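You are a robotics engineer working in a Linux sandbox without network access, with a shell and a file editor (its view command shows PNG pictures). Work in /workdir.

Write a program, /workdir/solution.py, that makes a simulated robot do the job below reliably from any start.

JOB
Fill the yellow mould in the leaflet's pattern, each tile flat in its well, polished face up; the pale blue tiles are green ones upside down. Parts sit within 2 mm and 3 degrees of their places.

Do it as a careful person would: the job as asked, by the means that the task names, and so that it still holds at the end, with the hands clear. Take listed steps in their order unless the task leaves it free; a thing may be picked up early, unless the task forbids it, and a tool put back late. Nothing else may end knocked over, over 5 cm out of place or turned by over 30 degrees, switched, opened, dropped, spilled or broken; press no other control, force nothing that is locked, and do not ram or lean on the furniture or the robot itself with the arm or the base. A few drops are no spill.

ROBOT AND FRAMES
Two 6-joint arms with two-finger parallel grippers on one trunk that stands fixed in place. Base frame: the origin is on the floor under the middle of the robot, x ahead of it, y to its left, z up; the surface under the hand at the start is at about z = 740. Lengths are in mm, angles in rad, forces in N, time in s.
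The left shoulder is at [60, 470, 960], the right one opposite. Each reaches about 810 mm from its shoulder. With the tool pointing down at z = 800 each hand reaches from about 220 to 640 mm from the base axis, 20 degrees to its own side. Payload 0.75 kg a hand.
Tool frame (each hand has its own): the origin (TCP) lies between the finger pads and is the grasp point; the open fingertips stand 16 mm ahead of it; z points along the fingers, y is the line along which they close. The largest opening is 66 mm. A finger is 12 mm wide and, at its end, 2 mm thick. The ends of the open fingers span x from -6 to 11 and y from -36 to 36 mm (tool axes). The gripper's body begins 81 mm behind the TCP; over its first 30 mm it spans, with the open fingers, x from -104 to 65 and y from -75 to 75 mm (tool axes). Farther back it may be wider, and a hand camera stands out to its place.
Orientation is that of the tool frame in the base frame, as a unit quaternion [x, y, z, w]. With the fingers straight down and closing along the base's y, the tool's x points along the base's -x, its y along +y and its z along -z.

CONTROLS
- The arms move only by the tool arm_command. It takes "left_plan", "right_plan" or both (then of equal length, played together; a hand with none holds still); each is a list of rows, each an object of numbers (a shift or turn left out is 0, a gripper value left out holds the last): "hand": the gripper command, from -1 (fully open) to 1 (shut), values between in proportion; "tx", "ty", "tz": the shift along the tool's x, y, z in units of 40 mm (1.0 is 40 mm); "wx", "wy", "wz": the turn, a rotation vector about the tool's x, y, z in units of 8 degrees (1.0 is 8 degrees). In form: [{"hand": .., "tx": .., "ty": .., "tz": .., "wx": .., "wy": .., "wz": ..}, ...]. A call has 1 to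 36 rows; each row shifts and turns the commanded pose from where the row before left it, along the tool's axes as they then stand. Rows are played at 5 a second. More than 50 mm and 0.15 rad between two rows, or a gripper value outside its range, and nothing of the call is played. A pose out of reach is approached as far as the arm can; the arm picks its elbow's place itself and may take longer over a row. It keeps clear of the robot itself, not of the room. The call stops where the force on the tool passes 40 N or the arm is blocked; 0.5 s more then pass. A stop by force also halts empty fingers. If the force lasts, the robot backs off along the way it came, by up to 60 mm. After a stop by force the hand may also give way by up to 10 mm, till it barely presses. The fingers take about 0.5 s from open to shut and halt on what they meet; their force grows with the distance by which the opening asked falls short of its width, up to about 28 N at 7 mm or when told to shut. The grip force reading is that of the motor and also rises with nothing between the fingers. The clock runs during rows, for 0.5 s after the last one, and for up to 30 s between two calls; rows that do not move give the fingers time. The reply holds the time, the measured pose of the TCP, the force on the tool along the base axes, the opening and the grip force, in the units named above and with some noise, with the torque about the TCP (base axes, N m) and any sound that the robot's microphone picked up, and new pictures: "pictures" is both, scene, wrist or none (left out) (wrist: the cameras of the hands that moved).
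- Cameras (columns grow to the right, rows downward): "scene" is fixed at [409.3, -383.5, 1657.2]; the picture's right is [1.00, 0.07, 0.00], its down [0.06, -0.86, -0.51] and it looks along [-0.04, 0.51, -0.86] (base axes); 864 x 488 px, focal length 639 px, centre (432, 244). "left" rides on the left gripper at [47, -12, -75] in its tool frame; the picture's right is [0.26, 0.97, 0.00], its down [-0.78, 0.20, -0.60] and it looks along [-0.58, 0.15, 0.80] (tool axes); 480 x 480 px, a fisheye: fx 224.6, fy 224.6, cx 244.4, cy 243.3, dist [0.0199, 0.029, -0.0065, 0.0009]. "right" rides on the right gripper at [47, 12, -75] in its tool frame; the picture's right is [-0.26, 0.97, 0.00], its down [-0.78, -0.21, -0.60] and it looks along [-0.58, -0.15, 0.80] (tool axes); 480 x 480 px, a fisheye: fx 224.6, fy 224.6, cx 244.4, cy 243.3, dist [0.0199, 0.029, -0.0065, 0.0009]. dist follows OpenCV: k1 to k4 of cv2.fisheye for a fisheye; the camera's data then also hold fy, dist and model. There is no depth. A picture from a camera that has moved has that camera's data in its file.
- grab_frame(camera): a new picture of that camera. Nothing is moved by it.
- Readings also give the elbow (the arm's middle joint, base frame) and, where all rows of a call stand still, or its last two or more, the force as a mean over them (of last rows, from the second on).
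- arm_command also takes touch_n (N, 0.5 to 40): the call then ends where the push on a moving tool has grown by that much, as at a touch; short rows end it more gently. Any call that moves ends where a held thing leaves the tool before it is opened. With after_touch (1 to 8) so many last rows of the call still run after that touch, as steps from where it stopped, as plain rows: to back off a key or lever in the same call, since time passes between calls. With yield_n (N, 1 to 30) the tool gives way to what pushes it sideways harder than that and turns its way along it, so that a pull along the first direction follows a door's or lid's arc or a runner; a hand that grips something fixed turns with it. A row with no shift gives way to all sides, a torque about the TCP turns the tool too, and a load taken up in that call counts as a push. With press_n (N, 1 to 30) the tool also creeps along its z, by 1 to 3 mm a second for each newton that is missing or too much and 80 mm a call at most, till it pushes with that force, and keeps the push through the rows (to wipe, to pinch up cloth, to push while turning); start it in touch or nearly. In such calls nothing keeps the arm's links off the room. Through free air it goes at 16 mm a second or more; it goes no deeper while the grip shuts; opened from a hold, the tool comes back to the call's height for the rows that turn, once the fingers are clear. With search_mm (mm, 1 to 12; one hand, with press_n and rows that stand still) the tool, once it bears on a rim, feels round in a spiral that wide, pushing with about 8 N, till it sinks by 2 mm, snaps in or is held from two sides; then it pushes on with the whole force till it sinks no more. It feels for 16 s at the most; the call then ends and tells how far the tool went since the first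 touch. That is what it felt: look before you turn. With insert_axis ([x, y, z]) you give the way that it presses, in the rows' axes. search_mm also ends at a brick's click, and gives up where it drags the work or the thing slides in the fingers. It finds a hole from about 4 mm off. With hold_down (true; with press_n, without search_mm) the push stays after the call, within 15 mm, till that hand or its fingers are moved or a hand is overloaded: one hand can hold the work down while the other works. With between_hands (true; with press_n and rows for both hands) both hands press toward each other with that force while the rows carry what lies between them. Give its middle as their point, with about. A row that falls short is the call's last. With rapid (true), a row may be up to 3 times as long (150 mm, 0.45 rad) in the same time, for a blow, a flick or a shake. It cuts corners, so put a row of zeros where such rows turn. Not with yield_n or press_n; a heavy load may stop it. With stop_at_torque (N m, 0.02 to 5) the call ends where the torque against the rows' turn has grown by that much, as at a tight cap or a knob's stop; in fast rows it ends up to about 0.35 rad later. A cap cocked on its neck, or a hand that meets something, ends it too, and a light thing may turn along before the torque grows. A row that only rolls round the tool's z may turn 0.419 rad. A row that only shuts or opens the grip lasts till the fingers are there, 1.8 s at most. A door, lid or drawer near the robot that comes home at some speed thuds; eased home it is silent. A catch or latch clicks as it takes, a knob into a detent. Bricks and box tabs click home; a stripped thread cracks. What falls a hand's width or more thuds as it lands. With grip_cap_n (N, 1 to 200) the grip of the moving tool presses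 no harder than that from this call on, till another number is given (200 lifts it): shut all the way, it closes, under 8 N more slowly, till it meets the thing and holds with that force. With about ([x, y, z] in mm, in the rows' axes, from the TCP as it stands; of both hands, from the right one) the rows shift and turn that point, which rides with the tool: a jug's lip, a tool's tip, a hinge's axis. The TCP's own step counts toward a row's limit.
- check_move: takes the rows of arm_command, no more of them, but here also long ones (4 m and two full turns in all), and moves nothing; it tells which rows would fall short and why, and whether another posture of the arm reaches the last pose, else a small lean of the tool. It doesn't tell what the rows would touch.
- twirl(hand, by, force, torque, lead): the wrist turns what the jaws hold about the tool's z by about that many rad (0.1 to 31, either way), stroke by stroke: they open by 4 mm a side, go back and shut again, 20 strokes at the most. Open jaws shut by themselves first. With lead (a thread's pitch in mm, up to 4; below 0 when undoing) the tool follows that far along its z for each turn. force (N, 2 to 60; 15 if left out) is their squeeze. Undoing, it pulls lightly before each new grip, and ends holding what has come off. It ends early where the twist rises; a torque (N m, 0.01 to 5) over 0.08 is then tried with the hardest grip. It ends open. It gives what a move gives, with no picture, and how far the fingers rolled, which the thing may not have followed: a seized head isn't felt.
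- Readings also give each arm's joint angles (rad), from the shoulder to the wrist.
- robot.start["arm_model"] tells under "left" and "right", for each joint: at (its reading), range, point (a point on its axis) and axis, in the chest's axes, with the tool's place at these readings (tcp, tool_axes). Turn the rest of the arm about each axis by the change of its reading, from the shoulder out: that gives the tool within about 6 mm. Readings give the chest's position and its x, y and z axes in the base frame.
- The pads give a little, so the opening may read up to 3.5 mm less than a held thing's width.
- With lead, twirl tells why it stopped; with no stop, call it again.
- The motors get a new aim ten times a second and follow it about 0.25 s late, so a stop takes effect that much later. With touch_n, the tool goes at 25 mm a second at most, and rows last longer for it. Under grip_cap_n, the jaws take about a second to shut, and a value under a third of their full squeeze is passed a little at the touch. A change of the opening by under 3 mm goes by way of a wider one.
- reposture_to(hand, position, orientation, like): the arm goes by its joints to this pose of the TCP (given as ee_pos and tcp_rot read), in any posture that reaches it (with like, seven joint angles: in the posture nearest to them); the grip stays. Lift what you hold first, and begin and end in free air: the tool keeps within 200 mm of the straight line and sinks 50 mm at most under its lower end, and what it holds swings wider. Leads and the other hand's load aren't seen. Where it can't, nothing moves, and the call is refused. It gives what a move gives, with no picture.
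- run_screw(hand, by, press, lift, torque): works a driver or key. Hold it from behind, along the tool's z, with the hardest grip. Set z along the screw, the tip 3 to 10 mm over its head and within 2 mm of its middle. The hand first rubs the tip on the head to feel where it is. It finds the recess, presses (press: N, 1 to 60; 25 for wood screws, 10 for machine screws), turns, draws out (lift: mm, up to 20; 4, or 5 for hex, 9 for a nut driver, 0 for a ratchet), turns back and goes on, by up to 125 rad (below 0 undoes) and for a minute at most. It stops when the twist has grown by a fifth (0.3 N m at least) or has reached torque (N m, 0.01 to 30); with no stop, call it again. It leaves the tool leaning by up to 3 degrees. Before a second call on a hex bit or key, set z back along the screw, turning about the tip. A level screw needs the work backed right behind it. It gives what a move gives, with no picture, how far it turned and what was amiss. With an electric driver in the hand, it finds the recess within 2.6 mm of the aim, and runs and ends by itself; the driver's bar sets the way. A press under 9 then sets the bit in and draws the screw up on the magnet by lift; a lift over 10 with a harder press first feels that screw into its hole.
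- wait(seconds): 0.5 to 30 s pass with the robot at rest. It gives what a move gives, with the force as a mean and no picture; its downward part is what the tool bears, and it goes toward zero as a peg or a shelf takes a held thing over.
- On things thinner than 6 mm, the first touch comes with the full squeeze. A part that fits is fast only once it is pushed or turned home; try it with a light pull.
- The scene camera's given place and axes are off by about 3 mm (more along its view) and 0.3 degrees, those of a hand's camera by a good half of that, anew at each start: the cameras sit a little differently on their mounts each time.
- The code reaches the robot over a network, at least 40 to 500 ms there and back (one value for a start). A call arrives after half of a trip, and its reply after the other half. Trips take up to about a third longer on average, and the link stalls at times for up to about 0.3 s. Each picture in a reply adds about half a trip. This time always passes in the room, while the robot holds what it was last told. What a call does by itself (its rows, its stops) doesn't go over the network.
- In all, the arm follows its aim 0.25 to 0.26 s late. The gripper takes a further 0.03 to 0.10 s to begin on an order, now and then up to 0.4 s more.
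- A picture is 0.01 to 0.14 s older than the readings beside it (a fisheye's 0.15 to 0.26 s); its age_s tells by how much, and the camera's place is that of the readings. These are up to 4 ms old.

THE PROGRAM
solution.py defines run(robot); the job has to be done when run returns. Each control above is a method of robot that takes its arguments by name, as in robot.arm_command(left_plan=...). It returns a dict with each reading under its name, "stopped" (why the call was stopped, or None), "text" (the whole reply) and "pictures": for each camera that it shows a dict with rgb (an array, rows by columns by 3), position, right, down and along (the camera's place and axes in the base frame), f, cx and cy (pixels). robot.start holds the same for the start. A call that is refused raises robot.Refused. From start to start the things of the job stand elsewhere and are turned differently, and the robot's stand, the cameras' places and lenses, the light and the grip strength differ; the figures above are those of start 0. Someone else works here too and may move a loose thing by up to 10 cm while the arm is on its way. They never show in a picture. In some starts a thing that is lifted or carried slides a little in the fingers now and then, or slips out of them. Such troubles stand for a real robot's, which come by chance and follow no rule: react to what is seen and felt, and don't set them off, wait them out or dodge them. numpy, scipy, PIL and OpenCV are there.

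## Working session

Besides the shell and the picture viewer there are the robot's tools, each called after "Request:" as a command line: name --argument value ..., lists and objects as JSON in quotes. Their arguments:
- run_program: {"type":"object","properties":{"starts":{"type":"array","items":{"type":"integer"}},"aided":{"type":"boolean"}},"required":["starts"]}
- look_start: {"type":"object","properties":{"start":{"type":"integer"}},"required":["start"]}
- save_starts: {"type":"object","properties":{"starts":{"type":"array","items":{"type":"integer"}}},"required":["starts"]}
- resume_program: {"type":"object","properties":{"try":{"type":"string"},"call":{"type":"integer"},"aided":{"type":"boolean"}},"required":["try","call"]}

Start 0 reads:
t: 0.0
left_ee_pos: [327.2, 134.4, 1047.4]
left_tcp_rot: [0.001, 1.0, 0.008, -0.007]
left_ft_force: [0.6, -0.6, 0.0]
left_moment: [0.01, -0.01, -0.01]
left_gripper_width: 66.0
left_grasp_force: 0.1
left_joint angles: [0.897, 0.255, 0.0, 1.276, 0.002, 1.632, 0.894]
left_elbow: [144.8, 366.0, 1234.9]
right_ee_pos: [323.8, -140.7, 1042.6]
right_tcp_rot: [-0.003, 1.0, -0.009, -0.007]
right_ft_force: [-0.5, 0.0, -0.1]
right_moment: [0.0, 0.03, -0.01]
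right_gripper_width: 65.8
right_grasp_force: 0.1
right_joint angles: [0.895, 0.23, 0.0, 1.328, 0.0, 1.606, 0.888]
right_elbow: [139.5, -371.1, 1237.9]
chest position: [0.1, 0.1, 960.1]
chest axes: [[1.0, -0.0002, 0.0], [0.0002, 1.0, 0.0], [0.0, 0.0, 1.0]]
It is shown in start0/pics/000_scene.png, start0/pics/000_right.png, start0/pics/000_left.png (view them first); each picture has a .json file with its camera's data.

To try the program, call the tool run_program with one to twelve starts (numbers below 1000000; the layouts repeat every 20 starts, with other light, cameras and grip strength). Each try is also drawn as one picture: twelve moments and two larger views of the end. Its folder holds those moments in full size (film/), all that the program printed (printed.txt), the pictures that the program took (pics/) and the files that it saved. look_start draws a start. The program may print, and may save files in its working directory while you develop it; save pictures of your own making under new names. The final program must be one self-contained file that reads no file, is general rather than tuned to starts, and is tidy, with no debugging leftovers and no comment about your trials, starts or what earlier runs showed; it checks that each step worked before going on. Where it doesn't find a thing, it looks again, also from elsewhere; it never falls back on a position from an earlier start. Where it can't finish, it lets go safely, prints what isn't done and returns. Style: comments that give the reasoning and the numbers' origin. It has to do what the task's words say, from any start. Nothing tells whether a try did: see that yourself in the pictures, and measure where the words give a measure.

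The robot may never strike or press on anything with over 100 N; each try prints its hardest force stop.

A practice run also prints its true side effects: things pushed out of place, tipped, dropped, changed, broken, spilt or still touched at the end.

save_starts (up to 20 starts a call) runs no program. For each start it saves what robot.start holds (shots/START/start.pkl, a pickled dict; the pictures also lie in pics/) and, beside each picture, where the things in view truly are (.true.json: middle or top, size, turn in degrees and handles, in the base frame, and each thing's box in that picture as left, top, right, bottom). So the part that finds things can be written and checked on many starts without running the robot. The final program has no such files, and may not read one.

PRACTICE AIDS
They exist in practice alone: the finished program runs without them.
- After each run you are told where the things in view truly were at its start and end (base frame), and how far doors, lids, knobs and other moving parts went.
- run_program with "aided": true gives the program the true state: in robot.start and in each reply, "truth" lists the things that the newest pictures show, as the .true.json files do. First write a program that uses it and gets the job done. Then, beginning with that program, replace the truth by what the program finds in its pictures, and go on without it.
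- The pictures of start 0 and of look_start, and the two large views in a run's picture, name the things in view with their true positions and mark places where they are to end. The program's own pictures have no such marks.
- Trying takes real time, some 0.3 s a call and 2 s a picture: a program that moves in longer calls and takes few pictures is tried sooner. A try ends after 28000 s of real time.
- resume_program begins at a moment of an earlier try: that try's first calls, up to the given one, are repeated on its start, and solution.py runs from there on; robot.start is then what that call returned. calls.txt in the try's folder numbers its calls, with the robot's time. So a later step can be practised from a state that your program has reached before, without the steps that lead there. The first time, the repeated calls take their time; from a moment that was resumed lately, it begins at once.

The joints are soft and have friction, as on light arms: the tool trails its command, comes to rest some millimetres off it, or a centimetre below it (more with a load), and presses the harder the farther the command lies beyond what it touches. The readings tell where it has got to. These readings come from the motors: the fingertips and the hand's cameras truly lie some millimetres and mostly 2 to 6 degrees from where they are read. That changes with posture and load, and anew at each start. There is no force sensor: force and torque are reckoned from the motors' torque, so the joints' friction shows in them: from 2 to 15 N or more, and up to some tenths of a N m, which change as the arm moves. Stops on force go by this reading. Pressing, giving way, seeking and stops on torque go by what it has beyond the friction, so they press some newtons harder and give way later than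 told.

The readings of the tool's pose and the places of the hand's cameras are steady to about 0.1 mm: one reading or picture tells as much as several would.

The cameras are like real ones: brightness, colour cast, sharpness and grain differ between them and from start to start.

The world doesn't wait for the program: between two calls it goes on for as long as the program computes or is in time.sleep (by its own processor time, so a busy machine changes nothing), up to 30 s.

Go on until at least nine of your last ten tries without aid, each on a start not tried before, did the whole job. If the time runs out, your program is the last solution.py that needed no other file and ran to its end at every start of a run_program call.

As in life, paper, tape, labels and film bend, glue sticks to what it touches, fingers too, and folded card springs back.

```bash
cd /workdir; ls -laR . | head -50; cat start0/pics/*.json; nproc; free -g; python3 -V; python3 -c "import cv2, scipy, numpy; print(cv2.__version__, scipy.__version__, numpy.__version__)"
```

```text
.:
total 16
drwxr-xr-x  4 agent agent 4096 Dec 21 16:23 .
drwxr-xr-x 22 root  root  4096 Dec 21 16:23 ..
drwxr-xr-x  2 agent agent 4096 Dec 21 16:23 pics
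drwxr-xr-x  3 agent agent 4096 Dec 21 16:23 start0

./pics:
total 8
drwxr-xr-x 2 agent agent 4096 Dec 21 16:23 .
drwxr-xr-x 4 agent agent 4096 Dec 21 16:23 ..

./start0:
total 12
drwxr-xr-x 3 agent agent 4096 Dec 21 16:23 .
drwxr-xr-x 4 agent agent 4096 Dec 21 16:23 ..
drwxr-xr-x 2 agent agent 4096 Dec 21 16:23 pics

./start0/pics:
total 1176
drwxr-xr-x 2 agent agent   4096 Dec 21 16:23 .
drwxr-xr-x 3 agent agent   4096 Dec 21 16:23 ..
-rw-r--r-- 1 agent agent    270 Jan  1  1970 000_left.json
-rw-r--r-- 1 agent agent 306054 Jan  1  1970 000_left.png
-rw-r--r-- 1 agent agent    273 Jan  1  1970 000_right.json
-rw-r--r-- 1 agent agent 305488 Jan  1  1970 000_right.png
-rw-r--r-- 1 agent agent    196 Jan  1  1970 000_scene.json
-rw-r--r-- 1 agent agent 568703 Jan  1  1970 000_scene.png
{"position": [281.6, 121.4, 1122.5], "right": [-0.2559, 0.9665, 0.0182], "down": [0.7837, 0.1964, 0.5893], "along": [0.566, 0.1651, -0.8077], "f": 224.6, "cx": 244.4, "cy": 243.3, "fy": 224.6, "dist": [0.0199, 0.029, -0.0065, 0.0009], "model": "fisheye", "age_s": 0.172}{"position": [278.1, -126.5, 1119.3], "right": [0.2484, 0.9684, -0.0201], "down": [0.7846, -0.189, 0.5905], "along": [0.5681, -0.1625, -0.8067], "f": 224.6, "cx": 244.4, "cy": 243.3, "fy": 224.6, "dist": [0.0199, 0.029, -0.0065, 0.0009], "model": "fisheye", "age_s": 0.186}{"position": [409.3, -383.5, 1657.2], "right": [0.9976, 0.0695, 0.0], "down": [0.0598, -0.8581, -0.5099], "along": [-0.0354, 0.5087, -0.8602], "f": 638.6, "cx": 432.0, "cy": 244.0, "age_s": 0.053}2
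               total        used        free      shared  buff/cache   available
Mem:               3           0           3           0           0           3
Swap:              0           0           0
Python 3.13.15
4.12.0 1.16.1 2.3.5
```

View /workdir/start0/pics/000_scene.png

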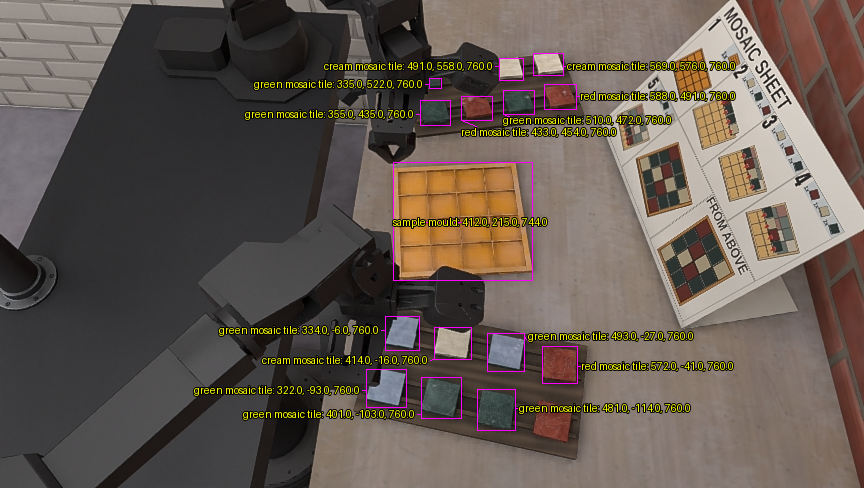

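View /workdir/start0/pics/000_right.png

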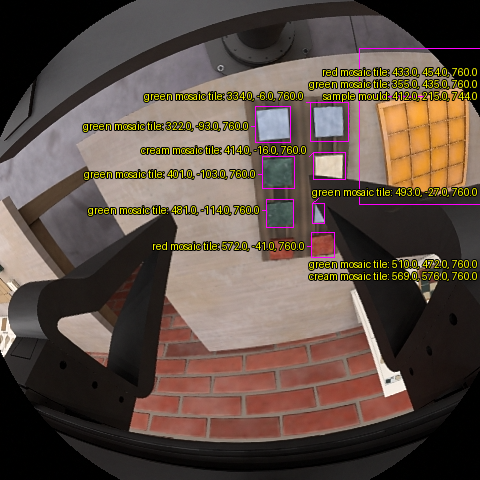

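View /workdir/start0/pics/000_left.png

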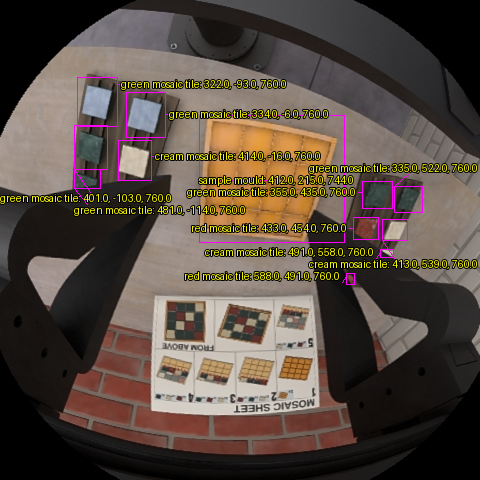

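Request:
save_starts --starts '[0,1,2,3,4,5,6,7,8,9,10,11,12,13,14,15,16,17,18,19]'

```text
shots/0: start.pkl, pics/000_scene.true.json, pics/000_right.true.json, pics/000_left.true.json
shots/1: start.pkl, pics/000_scene.true.json, pics/000_right.true.json, pics/000_left.true.json
shots/2: start.pkl, pics/000_scene.true.json, pics/000_right.true.json, pics/000_left.true.json
shots/3: start.pkl, pics/000_scene.true.json, pics/000_right.true.json, pics/000_left.true.json
shots/4: start.pkl, pics/000_scene.true.json, pics/000_right.true.json, pics/000_left.true.json
shots/5: start.pkl, pics/000_scene.true.json, pics/000_right.true.json, pics/000_left.true.json
shots/6: start.pkl, pics/000_scene.true.json, pics/000_right.true.json, pics/000_left.true.json
shots/7: start.pkl, pics/000_scene.true.json, pics/000_right.true.json, pics/000_left.true.json
shots/8: start.pkl, pics/000_scene.true.json, pics/000_right.true.json, pics/000_left.true.json
shots/9: start.pkl, pics/000_scene.true.json, pics/000_right.true.json, pics/000_left.true.json
shots/10: start.pkl, pics/000_scene.true.json, pics/000_right.true.json, pics/000_left.true.json
shots/11: start.pkl, pics/000_scene.true.json, pics/000_right.true.json, pics/000_left.true.json
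shots/12: start.pkl, pics/000_scene.true.json, pics/000_right.true.json, pics/000_left.true.json
shots/13: start.pkl, pics/000_scene.true.json, pics/000_right.true.json, pics/000_left.true.json
shots/14: start.pkl, pics/000_scene.true.json, pics/000_right.true.json, pics/000_left.true.json
shots/15: start.pkl, pics/000_scene.true.json, pics/000_right.true.json, pics/000_left.true.json
shots/16: start.pkl, pics/000_scene.true.json, pics/000_right.true.json, pics/000_left.true.json
shots/17: start.pkl, pics/000_scene.true.json, pics/000_right.true.json, pics/000_left.true.json
shots/18: start.pkl, pics/000_scene.true.json, pics/000_right.true.json, pics/000_left.true.json
shots/19: start.pkl, pics/000_scene.true.json, pics/000_right.true.json, pics/000_left.true.json
```

Request:
look_start --start 1

```text
t: 0.0
left_ee_pos: [281.6, 67.7, 1051.5]
left_tcp_rot: [0.002, 1.0, 0.01, -0.005]
left_ft_force: [-0.1, -0.6, -0.7]
left_moment: [0.04, 0.02, 0.01]
left_gripper_width: 66.2
left_grasp_force: 0.0
left_joint angles: [1.066, 0.375, 0.0, 1.082, 0.002, 1.707, 1.063]
left_elbow: [140.2, 324.4, 1214.9]
right_ee_pos: [353.6, -222.5, 1012.4]
right_tcp_rot: [-0.002, 1.0, -0.006, -0.007]
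right_ft_force: [-1.3, -0.4, -0.1]
right_moment: [0.01, 0.02, -0.02]
right_gripper_width: 66.0
right_grasp_force: 0.1
right_joint angles: [0.7, 0.105, 0.0, 1.6, 0.002, 1.456, 0.695]
right_elbow: [128.7, -414.2, 1251.6]
chest position: [-0.3, 0.0, 960.1]
chest axes: [[1.0, -0.0002, 0.0], [0.0002, 1.0, 0.0], [0.0, 0.0, 1.0]]
pictures: runs/002_start1/pics/000_scene.png, runs/002_start1/pics/000_right.png, runs/002_start1/pics/000_left.png
```

```bash
cd /workdir; cat shots/0/pics/000_scene.true.json; echo; ls shots/0/pics; python3 -c "
import pickle
d=pickle.load(open('shots/0/start.pkl','rb'))
for k,v in d.items():
    if k=='pictures':
        for c,p in v.items(): print(c,{a:(b if a!='rgb' else b.shape) for a,b in p.items()})
    else: print(k, repr(v))
"
```

```text
{"time_s": 0.0, "things": [{"name": "sample mould", "centre": [412.0, 215.0, 744.0], "size": [220.0, 220.0, 8.0], "yaw": 7.0, "tilt": 0, "foot_top_z": [740.0, 748.0], "box": [393, 162, 532, 280]}, {"name": "red mosaic tile", "centre": [588.0, 491.0, 760.0], "size": [48.0, 48.0, 8.0], "yaw": -76.0, "tilt": 0, "foot_top_z": [756.0, 764.0], "box": [544, 84, 576, 109]}, {"name": "green mosaic tile", "centre": [355.0, 435.0, 760.0], "size": [48.0, 48.0, 8.0], "yaw": -75.0, "tilt": 0, "foot_top_z": [756.0, 764.0], "box": [420, 100, 450, 125]}, {"name": "green mosaic tile", "centre": [493.0, -27.0, 760.0], "size": [48.0, 48.0, 8.0], "yaw": -99.0, "tilt": 180, "foot_top_z": [756.0, 764.0], "box": [487, 333, 524, 371]}, {"name": "cream mosaic tile", "centre": [491.0, 558.0, 760.0], "size": [48.0, 48.0, 8.0], "yaw": -79.0, "tilt": 0, "foot_top_z": [756.0, 764.0], "box": [499, 58, 523, 80]}, {"name": "green mosaic tile", "centre": [335.0, 522.0, 760.0], "size": [48.0, 48.0, 8.0], "yaw": -82.0, "tilt": 0, "foot_top_z":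 [756.0, 764.0], "box": [429, 78, 441, 88]}, {"name": "red mosaic tile", "centre": [572.0, -41.0, 760.0], "size": [48.0, 48.0, 8.0], "yaw": -94.0, "tilt": 0, "foot_top_z": [756.0, 764.0], "box": [542, 346, 577, 383]}, {"name": "cream mosaic tile", "centre": [413.0, 539.0, 760.0], "size": [48.0, 48.0, 8.0], "yaw": -76.0, "tilt": 0, "foot_top_z": [756.0, 764.0]}, {"name": "green mosaic tile", "centre": [510.0, 472.0, 760.0], "size": [48.0, 48.0, 8.0], "yaw": -75.0, "tilt": 0, "foot_top_z": [756.0, 764.0], "box": [503, 90, 534, 114]}, {"name": "green mosaic tile", "centre": [322.0, -93.0, 760.0], "size": [48.0, 48.0, 8.0], "yaw": -97.0, "tilt": 180, "foot_top_z": [756.0, 764.0], "box": [366, 369, 406, 407]}, {"name": "cream mosaic tile", "centre": [414.0, -16.0, 760.0], "size": [48.0, 48.0, 8.0], "yaw": -96.0, "tilt": 0, "foot_top_z": [756.0, 764.0], "box": [434, 327, 471, 359]}, {"name": "red mosaic tile", "centre": [433.0, 454.0, 760.0], "size": [48.0, 48.0, 8.0], "yaw": -74.0, "tilt": 0, "foot_top_z": [756.0, 764.0], "box": [461, 96, 492, 120]}, {"name": "green mosaic tile", "centre": [401.0, -103.0, 760.0], "size": [48.0, 48.0, 8.0], "yaw": -100.0, "tilt": 0, "foot_top_z": [756.0, 764.0], "box": [421, 377, 461, 418]}, {"name": "cream mosaic tile", "centre": [569.0, 576.0, 760.0], "size": [48.0, 48.0, 8.0], "yaw": -78.0, "tilt": 0, "foot_top_z": [756.0, 764.0], "box": [533, 53, 563, 75]}, {"name": "green mosaic tile", "centre": [334.0, -6.0, 760.0], "size": [48.0, 48.0, 8.0], "yaw": -96.0, "tilt": 180, "foot_top_z": [756.0, 764.0], "box": [385, 316, 419, 350]}, {"name": "green mosaic tile", "centre": [481.0, -114.0, 760.0], "size": [48.0, 48.0, 8.0], "yaw": -97.0, "tilt": 0, "foot_top_z": [756.0, 764.0], "box": [477, 389, 515, 430]}]}
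000_left.json
000_left.png
000_left.true.json
000_right.json
000_right.png
000_right.true.json
000_scene.json
000_scene.png
000_scene.true.json
stopped None
text 't: 0.0\nleft_ee_pos: [327.2, 134.4, 1047.4]\nleft_tcp_rot: [0.001, 1.0, 0.008, -0.007]\nleft_ft_force: [0.6, -0.6, 0.0]\nleft_moment: [0.01, -0.01, -0.01]\nleft_gripper_width: 66.0\nleft_grasp_force: 0.1\nleft_joint angles: [0.897, 0.255, 0.0, 1.276, 0.002, 1.632, 0.894]\nleft_elbow: [144.8, 366.0, 1234.9]\nright_ee_pos: [323.8, -140.7, 1042.6]\nright_tcp_rot: [-0.003, 1.0, -0.009, -0.007]\nright_ft_force: [-0.5, 0.0, -0.1]\nright_moment: [0.0, 0.03, -0.01]\nright_gripper_width: 65.8\nright_grasp_force: 0.1\nright_joint angles: [0.895, 0.23, 0.0, 1.328, 0.0, 1.606, 0.888]\nright_elbow: [139.5, -371.1, 1237.9]\nchest position: [0.1, 0.1, 960.1]\nchest axes: [[1.0, -0.0002, 0.0], [0.0002, 1.0, 0.0], [0.0, 0.0, 1.0]]'
t 0.0
left_ee_pos [327.2, 134.4, 1047.4]
left_tcp_rot [0.001, 1.0, 0.008, -0.007]
left_ft_force [0.6, -0.6, 0.0]
left_moment [0.01, -0.01, -0.01]
left_gripper_width 66.0
left_grasp_force 0.1
left_joint angles [0.897, 0.255, 0.0, 1.276, 0.002, 1.632, 0.894]
left_elbow [144.8, 366.0, 1234.9]
right_ee_pos [323.8, -140.7, 1042.6]
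right_tcp_rot [-0.003, 1.0, -0.009, -0.007]
right_ft_force [-0.5, 0.0, -0.1]
right_moment [0.0, 0.03, -0.01]
right_gripper_width 65.8
right_grasp_force 0.1
right_joint angles [0.895, 0.23, 0.0, 1.328, 0.0, 1.606, 0.888]
right_elbow [139.5, -371.1, 1237.9]
chest position [0.1, 0.1, 960.1]
chest axes [[1.0, -0.0002, 0.0], [0.0002, 1.0, 0.0], [0.0, 0.0, 1.0]]
scene {'position': array([ 409.3, -383.5, 1657.2]), 'right': array([0.9976, 0.0695, 0.    ]), 'down': array([ 0.0598, -0.8581, -0.5099]), 'along': array([-0.0354,  0.5087, -0.8602]), 'f': 638.6, 'cx': 432.0, 'cy': 244.0, 'age_s': 0.053, 'rgb': (488, 864, 3)}
right {'position': array([ 278.1, -126.5, 1119.3]), 'right': array([ 0.2484,  0.9684, -0.0201]), 'down': array([ 0.7846, -0.189 ,  0.5905]), 'along': array([ 0.5681, -0.1625, -0.8067]), 'f': 224.6, 'cx': 244.4, 'cy': 243.3, 'fy': 224.6, 'dist': array([ 0.0199,  0.029 , -0.0065,  0.0009]), 'model': 'fisheye', 'age_s': 0.186, 'rgb': (480, 480, 3)}
left {'position': array([ 281.6,  121.4, 1122.5]), 'right': array([-0.2559,  0.9665,  0.0182]), 'down': array([0.7837, 0.1964, 0.5893]), 'along': array([ 0.566 ,  0.1651, -0.8077]), 'f': 224.6, 'cx': 244.4, 'cy': 243.3, 'fy': 224.6, 'dist': array([ 0.0199,  0.029 , -0.0065,  0.0009]), 'model': 'fisheye', 'age_s': 0.172, 'rgb': (480, 480, 3)}
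arm_model {'left': {'at': [0.89727, 0.25552, 0.0, 1.27618, 0.00209, 1.63206, 0.89413], 'range': [[-3.05433, 3.05433], [-1.81514, 1.22173], [0.0, 0.0], [0.03491, 3.10669], [-3.05433, 3.05433], [-1.8326, 2.19911], [-3.05433, 3.05433]], 'point': [[60.0, 470.0, -48.0], [60.0, 470.0, 0.0], [60.0, 470.0, 0.0], [143.2, 365.7, 275.2], [267.9, 209.5, 283.0], [330.2, 131.4, 286.9], [328.6, 133.1, 182.2]], 'axis': [[0.0, 0.0, -1.0], [0.7816, 0.6238, 0.0], [0.0, 0.0, 0.0], [0.7816, 0.6238, 0.0], [-0.6233, 0.781, -0.039], [0.7816, 0.6237, -0.0022], [0.0156, -0.016, 0.9998]], 'slides': [False, False, False, False, False, False, False], 'tcp': [327.2, 134.6, 87.2], 'tool_axes': [[-0.9999, 0.0023, 0.0148], [0.0025, 0.9999, 0.016], [-0.0148, 0.016, -0.9998]]}, 'right': {'at': [0.895, 0.23038, 0.0, 1.32767, 0.0007, 1.60605, 0.8889], 'range': [[-3.05433, 3.05433], [-1.81514, 1.22173], [0.0, 0.0], [0.03491, 3.10669], [-3.05433, 3.05433], [-1.8326, 2.19911], [-3.05433, 3.05433]], 'point': [[60.0, -470.0, -48.1], [60.0, -470.0, 0.0], [60.0, -470.0, 0.0], [139.1, -371.3, 278.5], [264.2, -215.3, 281.0], [326.7, -137.3, 282.3], [325.2, -139.0, 177.6]], 'axis': [[0.0, 0.0, 1.0], [-0.7803, 0.6255, 0.0], [0.0, 0.0, 0.0], [-0.7803, 0.6255, 0.0], [0.6254, 0.7802, 0.0128], [-0.7803, 0.6255, 0.0007], [-0.0147, -0.0171, -0.9997]], 'slides': [False, False, False, False, False, False, False], 'tcp': [323.9, -140.7, 82.6], 'tool_axes': [[-0.9999, -0.0053, 0.014], [-0.0055, 0.9998, -0.017], [-0.0139, -0.0171, -0.9998]]}}
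```

View /workdir/runs/002_start1/pics/000_scene.png

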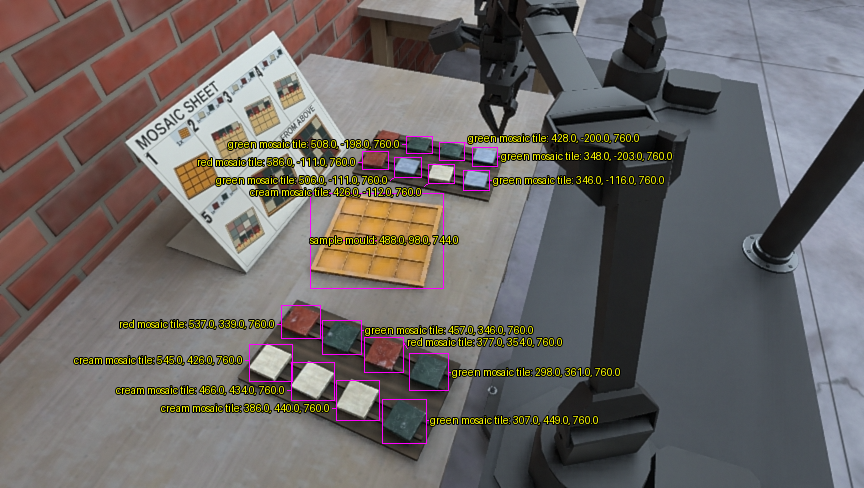

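```bash
cd /workdir; mkdir -p v; python3 -c "
import cv2, numpy as np, json
for k in range(0,20,6):
    ims=[cv2.imread(f'shots/{i}/pics/000_scene.png') for i in range(k,min(k+6,20))]
    while len(ims)<6: ims.append(np.zeros_like(ims[0]))
    ims=[cv2.resize(i,(864,488)) for i in ims]
    cv2.imwrite(f'v/sc{k}.png',np.vstack([np.hstack(ims[j:j+2]) for j in range(0,6,2)]))
for i in range(20):
    T={}
    for c in ('scene','left','right'):
        for t in json.load(open(f'shots/{i}/pics/000_{c}.true.json'))['things']:
            T[tuple(t['centre'])]=t
    T=list(T.values())
    cam=json.load(open(f'shots/{i}/pics/000_scene.json'))
    print(i,len(T),[ (t['name'],t['centre'],t['yaw'],t['size']) for t in T if 'tile' not in t['name']], 'flipped',sum(t['tilt']>90 for t in T), cam['position'],cam['f'])
    ts=sorted([t for t in T if 'tile' in t['name']],key=lambda t:t['centre'][1])
    print('   ',' '.join(f\"{t['name'][0].upper() if t['tilt']<90 else 'b'}({t['centre'][0]:.0f},{t['centre'][1]:.0f},{t['yaw']%90:.0f})\" for t in ts))
"
```

```text
0 16 [('sample mould', [412.0, 215.0, 744.0], 7.0, [220.0, 220.0, 8.0])] flipped 3 [409.3, -383.5, 1657.2] 638.6
    G(481,-114,83) G(401,-103,80) b(322,-93,83) R(572,-41,86) b(493,-27,81) C(414,-16,84) b(334,-6,84) G(355,435,15) R(433,454,16) G(510,472,15) R(588,491,14) G(335,522,8) C(413,539,14) C(491,558,11) C(569,576,12)
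1 16 [('sample mould', [488.0, 98.0, 744.0], 98.0, [220.0, 220.0, 8.0])] flipped 3 [167.8, 749.4, 1508.4] 513.7
    b(348,-203,2) G(428,-200,89) G(508,-198,2) b(346,-116,4) C(426,-112,3) b(506,-111,0) R(586,-111,5) R(537,339,85) G(457,346,86) R(377,354,88) G(298,361,86) C(545,426,84) C(466,434,82) C(386,440,86) G(307,449,79)
2 16 [('sample mould', [361.0, 55.0, 744.0], -7.0, [220.0, 220.0, 8.0])] flipped 3 [-353.5, -1229.9, 1787.1] 670.4
    b(310,-276,14) G(388,-257,11) G(466,-239,14) R(544,-221,10) b(291,-191,15) C(368,-171,15) b(447,-154,12) R(525,-138,17) G(302,302,5) R(381,307,6) G(461,311,4) G(298,390,88) C(377,393,4) C(457,399,0) C(537,402,2)
3 16 [('sample mould', [547.0, 121.0, 744.0], 44.0, [220.0, 220.0, 8.0])] flipped 3 [341.6, -493.7, 1633.1] 607.1
    b(394,-249,7) G(473,-239,4) G(553,-231,7) b(384,-162,8) C(464,-151,8) b(543,-143,5) R(623,-137,10) R(659,352,88) G(579,355,89) R(500,358,1) G(420,360,0) C(663,439,87) C(583,443,85) C(503,444,89) G(423,448,83)
4 16 [('sample mould', [428.0, 104.0, 744.0], 86.0, [220.0, 220.0, 8.0])] flipped 3 [-120.7, -484.5, 1386.9] 669.1
    b(258,-212,5) G(338,-205,2) G(418,-200,5) b(252,-125,6) C(332,-117,6) b(412,-112,3) R(492,-109,8) R(540,331,81) G(461,343,82) R(382,356,84) G(303,369,82) C(555,417,80) C(476,430,78) C(397,442,82) G(318,456,76)
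5 16 [('sample mould', [522.0, -9.0, 744.0], 93.0, [220.0, 220.0, 8.0])] flipped 3 [184.5, 771.4, 1451.8] 643.9
    b(344,-290,4) G(424,-285,1) G(504,-280,4) b(339,-203,5) C(419,-197,5) b(499,-193,2) R(579,-191,7) G(417,227,15) R(495,246,17) G(573,265,15) R(650,284,14) G(397,313,8) C(475,331,14) C(553,351,11) C(630,369,13)
6 16 [('sample mould', [540.0, 97.0, 744.0], -104.0, [220.0, 220.0, 8.0])] flipped 3 [334.1, 664.7, 1616.5] 470.1
    b(420,-251,10) G(499,-236,8) G(577,-223,11) b(405,-164,12) C(484,-149,12) b(563,-136,9) R(642,-125,14) R(643,338,83) G(564,348,84) R(484,358,86) G(405,367,85) C(655,425,82) C(575,435,80) C(496,444,84) G(417,455,78)
7 16 [('sample mould', [418.0, 126.0, 744.0], 178.0, [220.0, 220.0, 8.0])] flipped 3 [376.2, 721.2, 1524.6] 514.1
    G(491,-214,80) G(412,-199,77) b(333,-185,80) R(585,-145,83) b(507,-128,78) C(429,-113,81) b(350,-99,81) G(376,314,5) R(456,319,6) G(536,323,4) R(616,327,3) G(372,403,88) C(452,405,4) C(532,410,0) C(612,414,2)
8 16 [('sample mould', [400.0, 114.0, 744.0], 164.0, [220.0, 220.0, 8.0])] flipped 3 [206.4, 97.0, 1815.9] 498.3
    G(460,-191,84) G(381,-182,82) b(301,-174,84) R(549,-115,87) b(470,-103,83) C(391,-94,85) b(311,-87,86) G(260,409,2) R(340,410,4) G(420,411,2) R(500,412,1) C(340,497,1) G(260,498,85) C(420,499,88) C(500,499,0)
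9 16 [('sample mould', [400.0, 109.0, 744.0], -173.0, [220.0, 220.0, 8.0])] flipped 3 [-179.2, -406.8, 1483.8] 650.5
    b(270,-201,7) G(350,-191,4) G(429,-183,7) b(261,-114,8) C(340,-104,8) b(420,-95,5) R(500,-89,10) R(526,316,78) G(447,332,79) R(369,349,81) G(291,365,80) C(545,401,77) C(466,418,75) C(388,434,79) G(310,452,73)
10 16 [('sample mould', [456.0, 95.0, 744.0], -52.0, [220.0, 220.0, 8.0])] flipped 3 [134.9, 615.8, 1555.2] 539.5
    b(411,-248,4) G(491,-242,2) G(571,-237,4) b(406,-161,6) C(486,-154,5) b(566,-150,3) R(646,-148,7) G(424,324,3) R(504,327,5) G(584,329,3) R(664,332,2) G(422,412,87) C(502,414,3) C(582,417,89) C(662,419,1)
11 16 [('sample mould', [334.0, 215.0, 744.0], -8.0, [220.0, 220.0, 8.0])] flipped 3 [137.7, 832.1, 1495.1] 534.6
    G(467,-88,86) G(388,-81,83) b(308,-75,86) R(555,-10,89) b(475,-1,84) C(396,7,87) b(316,12,87) R(516,411,88) G(436,413,89) R(356,416,1) G(276,419,0) C(520,498,87) C(440,501,85) C(360,503,89) G(280,507,83)
12 16 [('sample mould', [427.0, 233.0, 744.0], 3.0, [220.0, 220.0, 8.0])] flipped 3 [-352.4, -595.8, 1536.7] 670.4
    b(311,-130,3) G(391,-125,1) G(471,-122,3) b(308,-43,5) C(388,-37,4) b(468,-34,2) R(548,-34,6) R(548,419,82) G(468,430,83) R(389,441,85) G(310,452,83) C(561,505,81) C(482,517,79) C(402,527,83) G(323,540,76)
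13 16 [('sample mould', [486.0, 207.0, 744.0], 25.0, [220.0, 220.0, 8.0])] flipped 3 [25.9, 806.8, 1480.5] 598.4
    b(348,-117,4) G(427,-111,2) G(507,-105,5) b(342,-30,6) C(422,-23,6) b(501,-18,3) R(581,-15,8) R(636,441,85) G(556,448,86) R(477,456,87) G(397,463,86) C(645,527,83) C(566,535,82) C(486,542,85) G(407,552,79)
14 16 [('sample mould', [400.0, 224.0, 744.0], 178.0, [220.0, 220.0, 8.0])] flipped 3 [59.6, 775.1, 1550.7] 528.6
    G(431,-118,82) G(352,-106,79) b(273,-95,82) R(524,-47,85) b(445,-32,80) C(366,-19,83) b(287,-8,83) G(238,419,3) R(318,422,4) G(398,423,2) R(478,426,2) G(237,508,86) C(317,508,2) C(397,511,89) C(477,513,0)
15 16 [('sample mould', [407.0, 19.0, 744.0], -86.0, [220.0, 220.0, 8.0])] flipped 3 [195.2, 761.1, 1467.9] 558.8
    b(284,-288,10) G(363,-274,7) G(442,-262,10) b(271,-202,11) C(349,-187,11) b(429,-175,8) R(508,-165,13) G(297,248,27) R(369,283,28) G(441,317,27) G(259,329,20) R(513,352,26) C(332,362,26) C(404,397,23) C(476,431,24)
16 16 [('sample mould', [422.0, 198.0, 744.0], -98.0, [220.0, 220.0, 8.0])] flipped 3 [228.7, 766.3, 1540.7] 516.3
    G(487,-157,78) G(409,-139,75) b(331,-122,78) R(584,-92,81) b(507,-71,76) C(429,-53,79) b(351,-37,79) G(302,386,3) R(382,389,5) G(462,391,3) R(542,393,2) G(301,475,86) C(381,475,2) C(461,479,89) C(541,480,1)
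17 16 [('sample mould', [403.0, 102.0, 744.0], -87.0, [220.0, 220.0, 8.0])] flipped 3 [219.8, 680.4, 1542.1] 489.5
    G(452,-306,78) G(374,-288,75) b(296,-271,78) R(549,-241,81) b(472,-220,76) C(394,-202,79) b(316,-185,79) R(543,285,87) G(463,290,88) R(383,295,0) G(303,299,88) C(549,372,85) C(469,377,84) C(389,381,87) G(309,388,81)
18 16 [('sample mould', [346.0, 148.0, 744.0], -104.0, [220.0, 220.0, 8.0])] flipped 3 [210.7, -832.8, 1769.5] 670.4
    b(239,-188,5) G(319,-180,2) G(399,-174,5) b(233,-100,7) C(313,-92,6) b(392,-87,3) R(472,-83,8) R(477,395,85) G(398,402,86) R(318,409,88) G(238,416,86) C(486,482,84) C(406,489,82) C(327,495,86) G(247,504,80)
19 16 [('sample mould', [431.0, 146.0, 744.0], -84.0, [220.0, 220.0, 8.0])] flipped 3 [-235.9, -473.7, 1822.2] 670.4
    b(285,-142,3) G(365,-138,0) G(445,-135,3) b(282,-54,4) C(362,-49,4) b(442,-47,1) R(522,-46,6) G(308,353,7) R(387,361,9) G(467,369,7) R(547,377,6) G(300,442,0) C(380,448,6) C(459,456,3) C(539,464,4)
```

View /workdir/v/sc0.png

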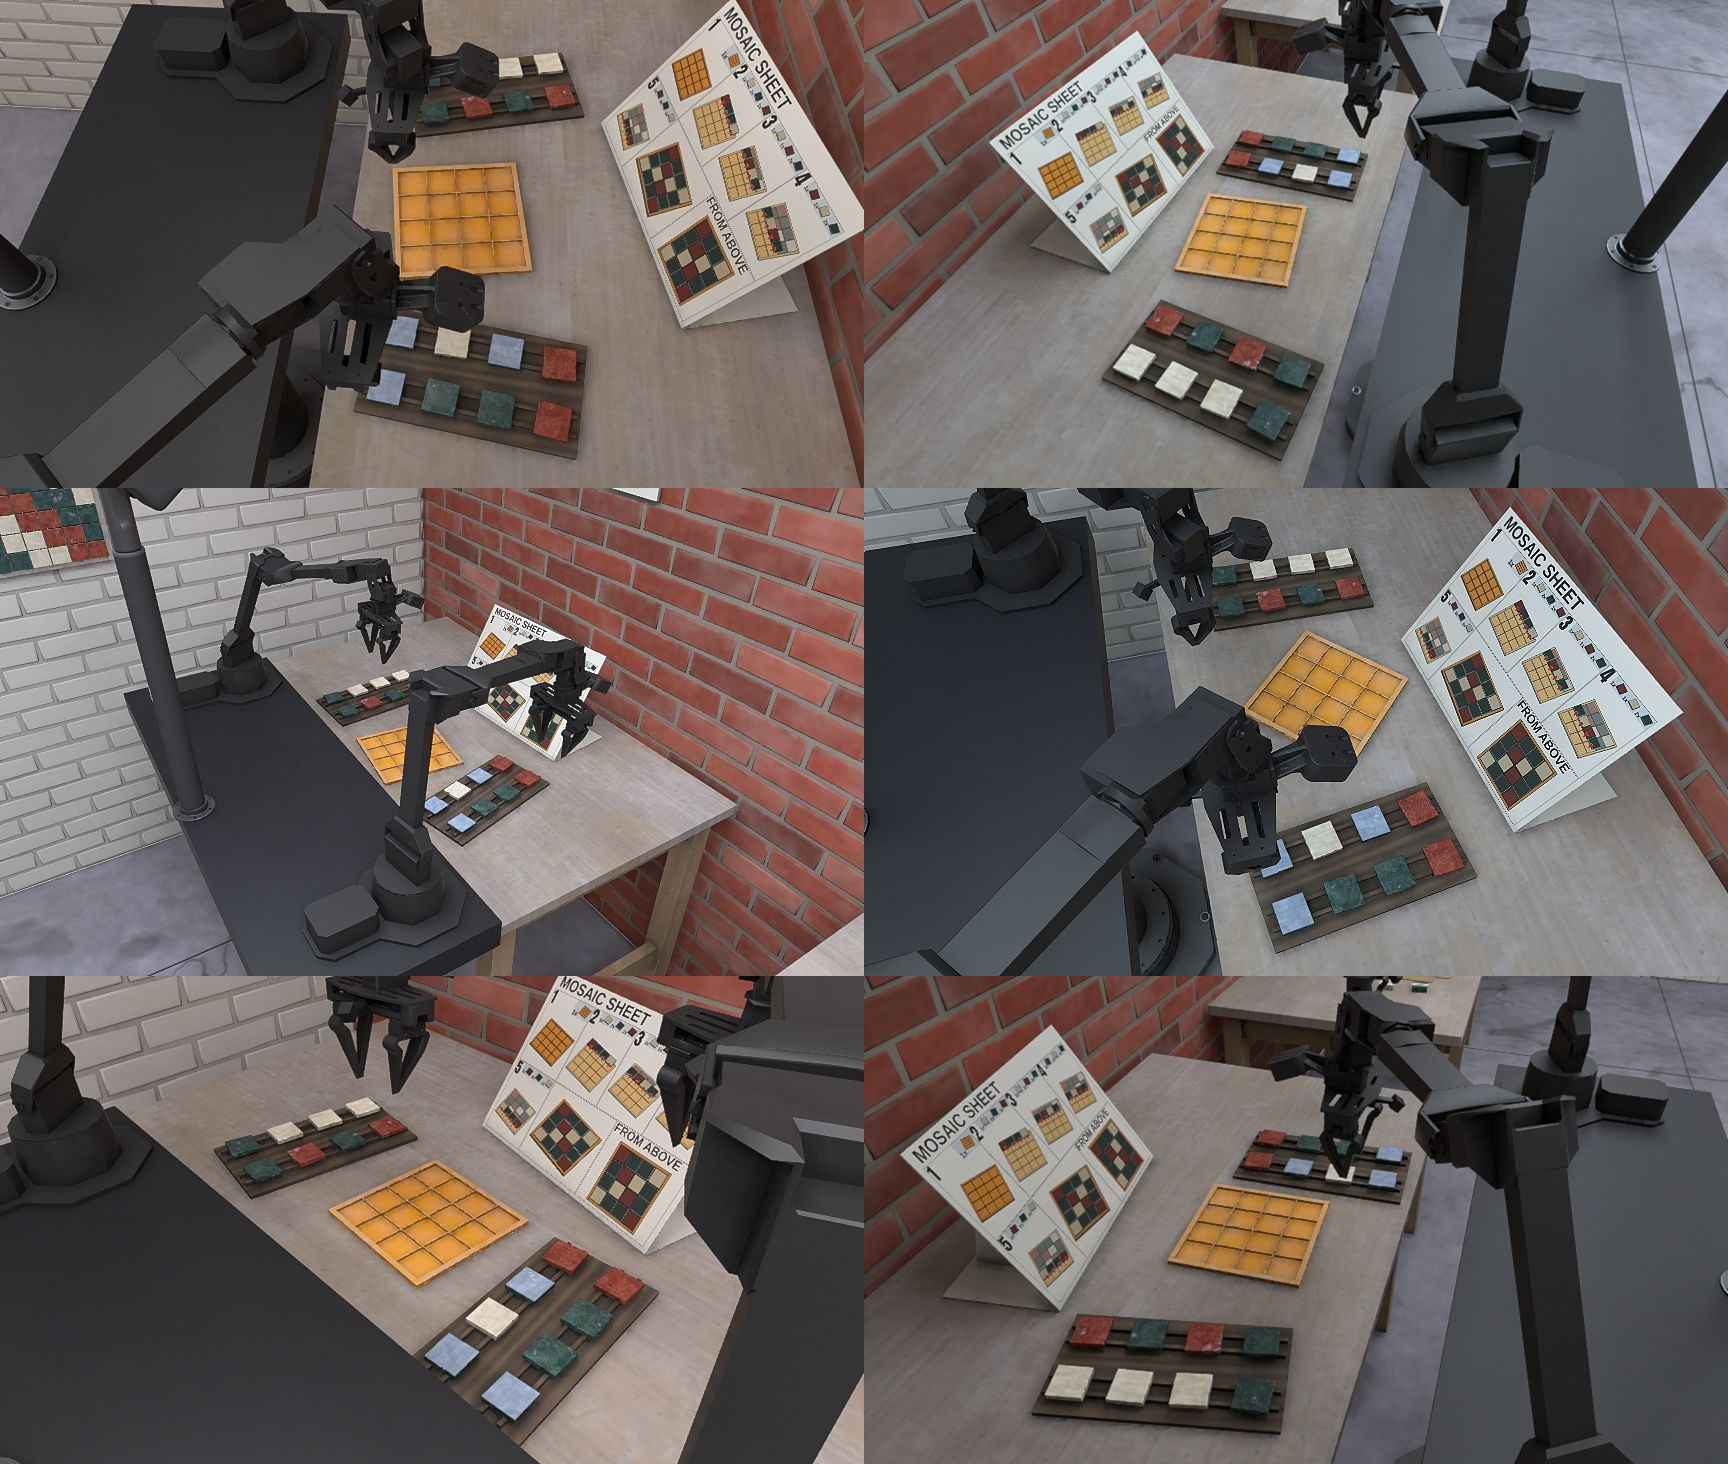

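View /workdir/v/sc6.png

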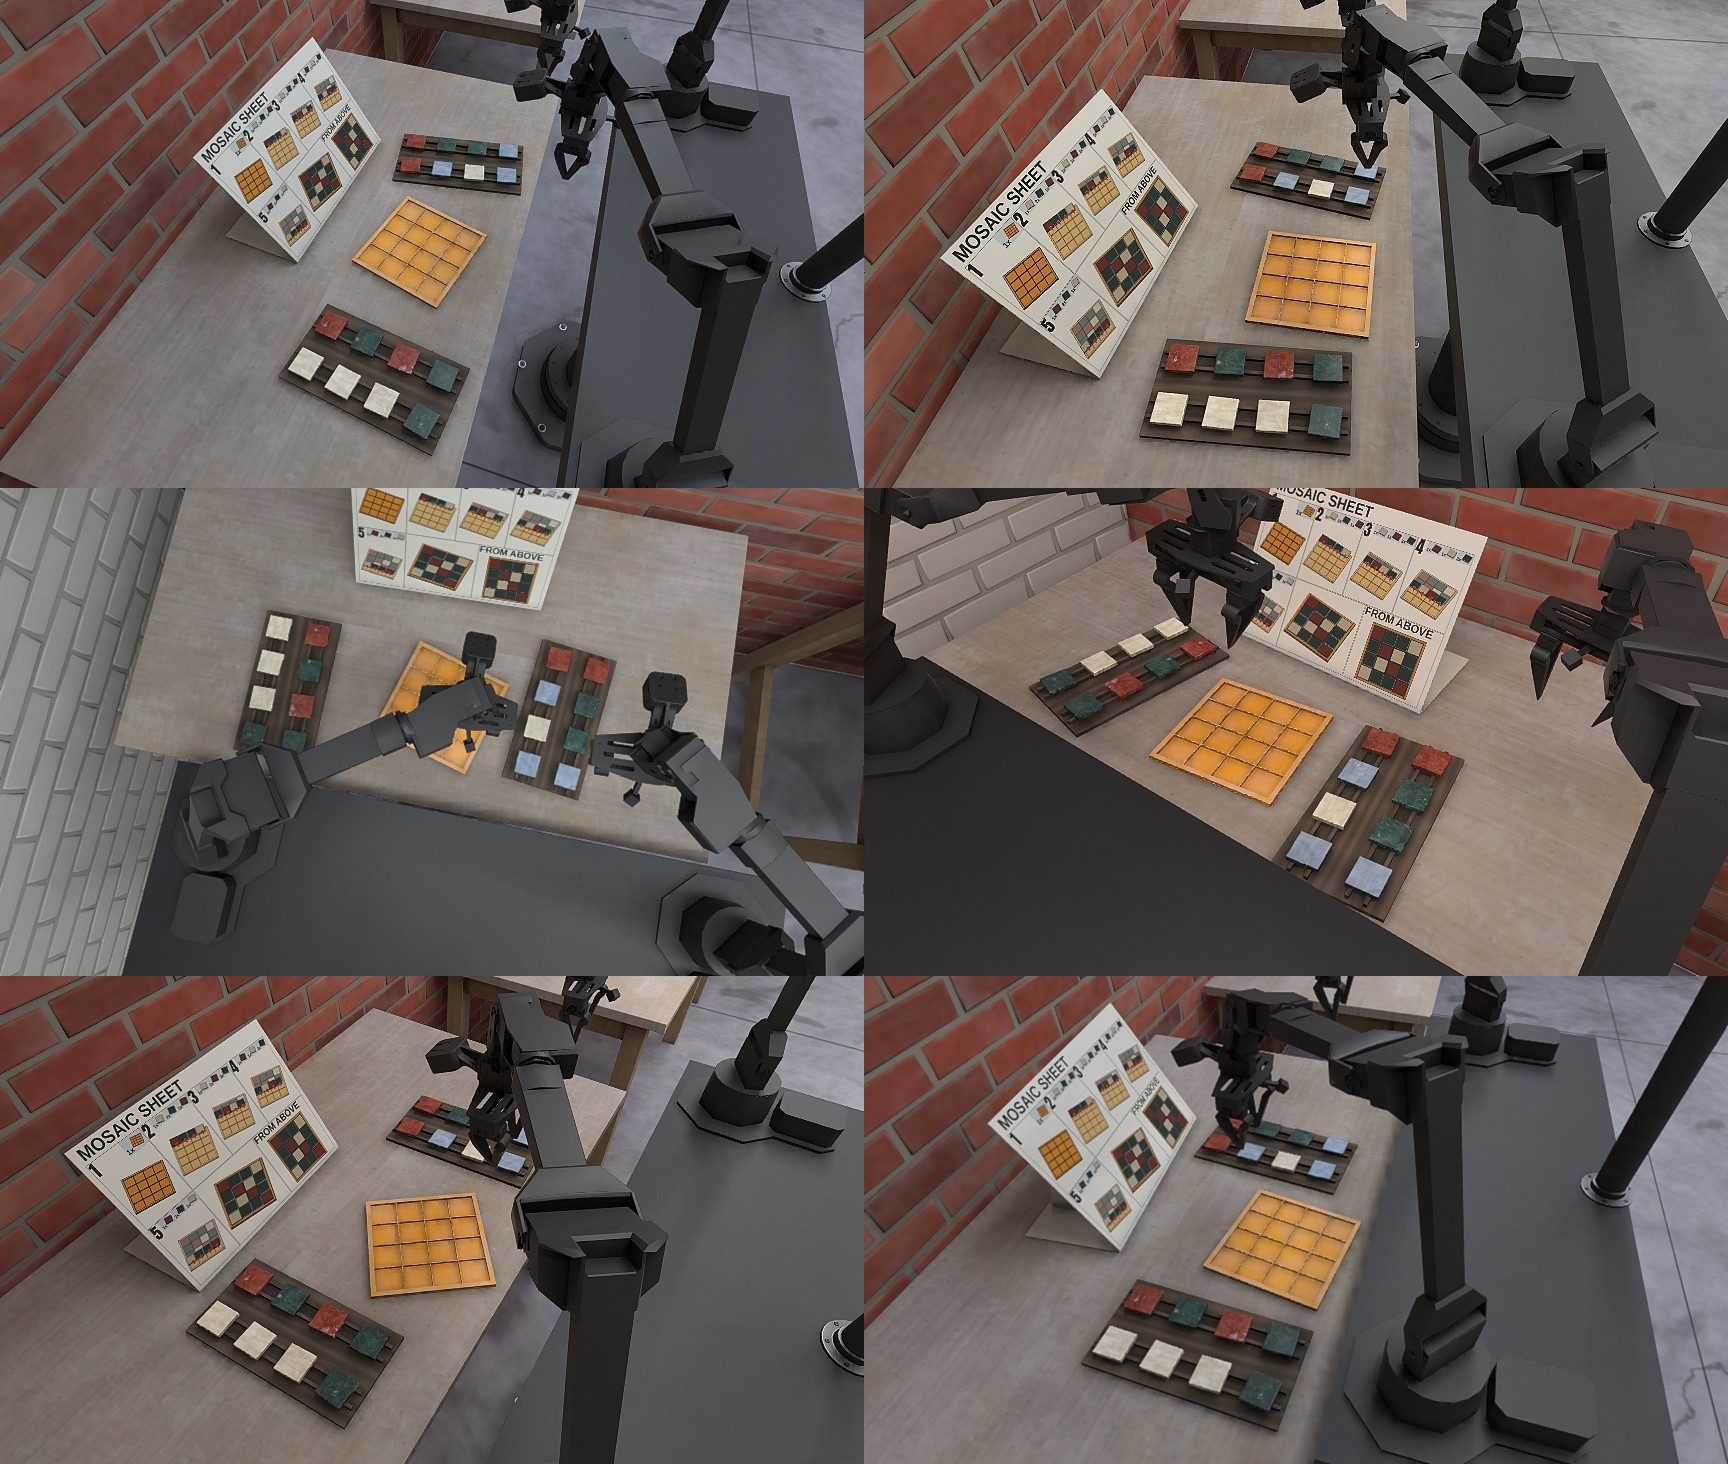

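```bash
cd /workdir; python3 -c "
import cv2, numpy as np, json
def crop(f,x0,y0,x1,y1,s):
    return cv2.resize(cv2.imread(f)[y0:y1,x0:x1],None,fx=s,fy=s,interpolation=cv2.INTER_CUBIC)
cv2.imwrite('v/a.png',crop('shots/9/pics/000_scene.png',370,0,650,240,4.5))
cv2.imwrite('v/b.png',crop('shots/9/pics/000_scene.png',270,170,620,450,4))
cv2.imwrite('v/c.png',crop('shots/0/pics/000_left.png',0,0,480,480,2.5))
"
```

```text
(no output)
```

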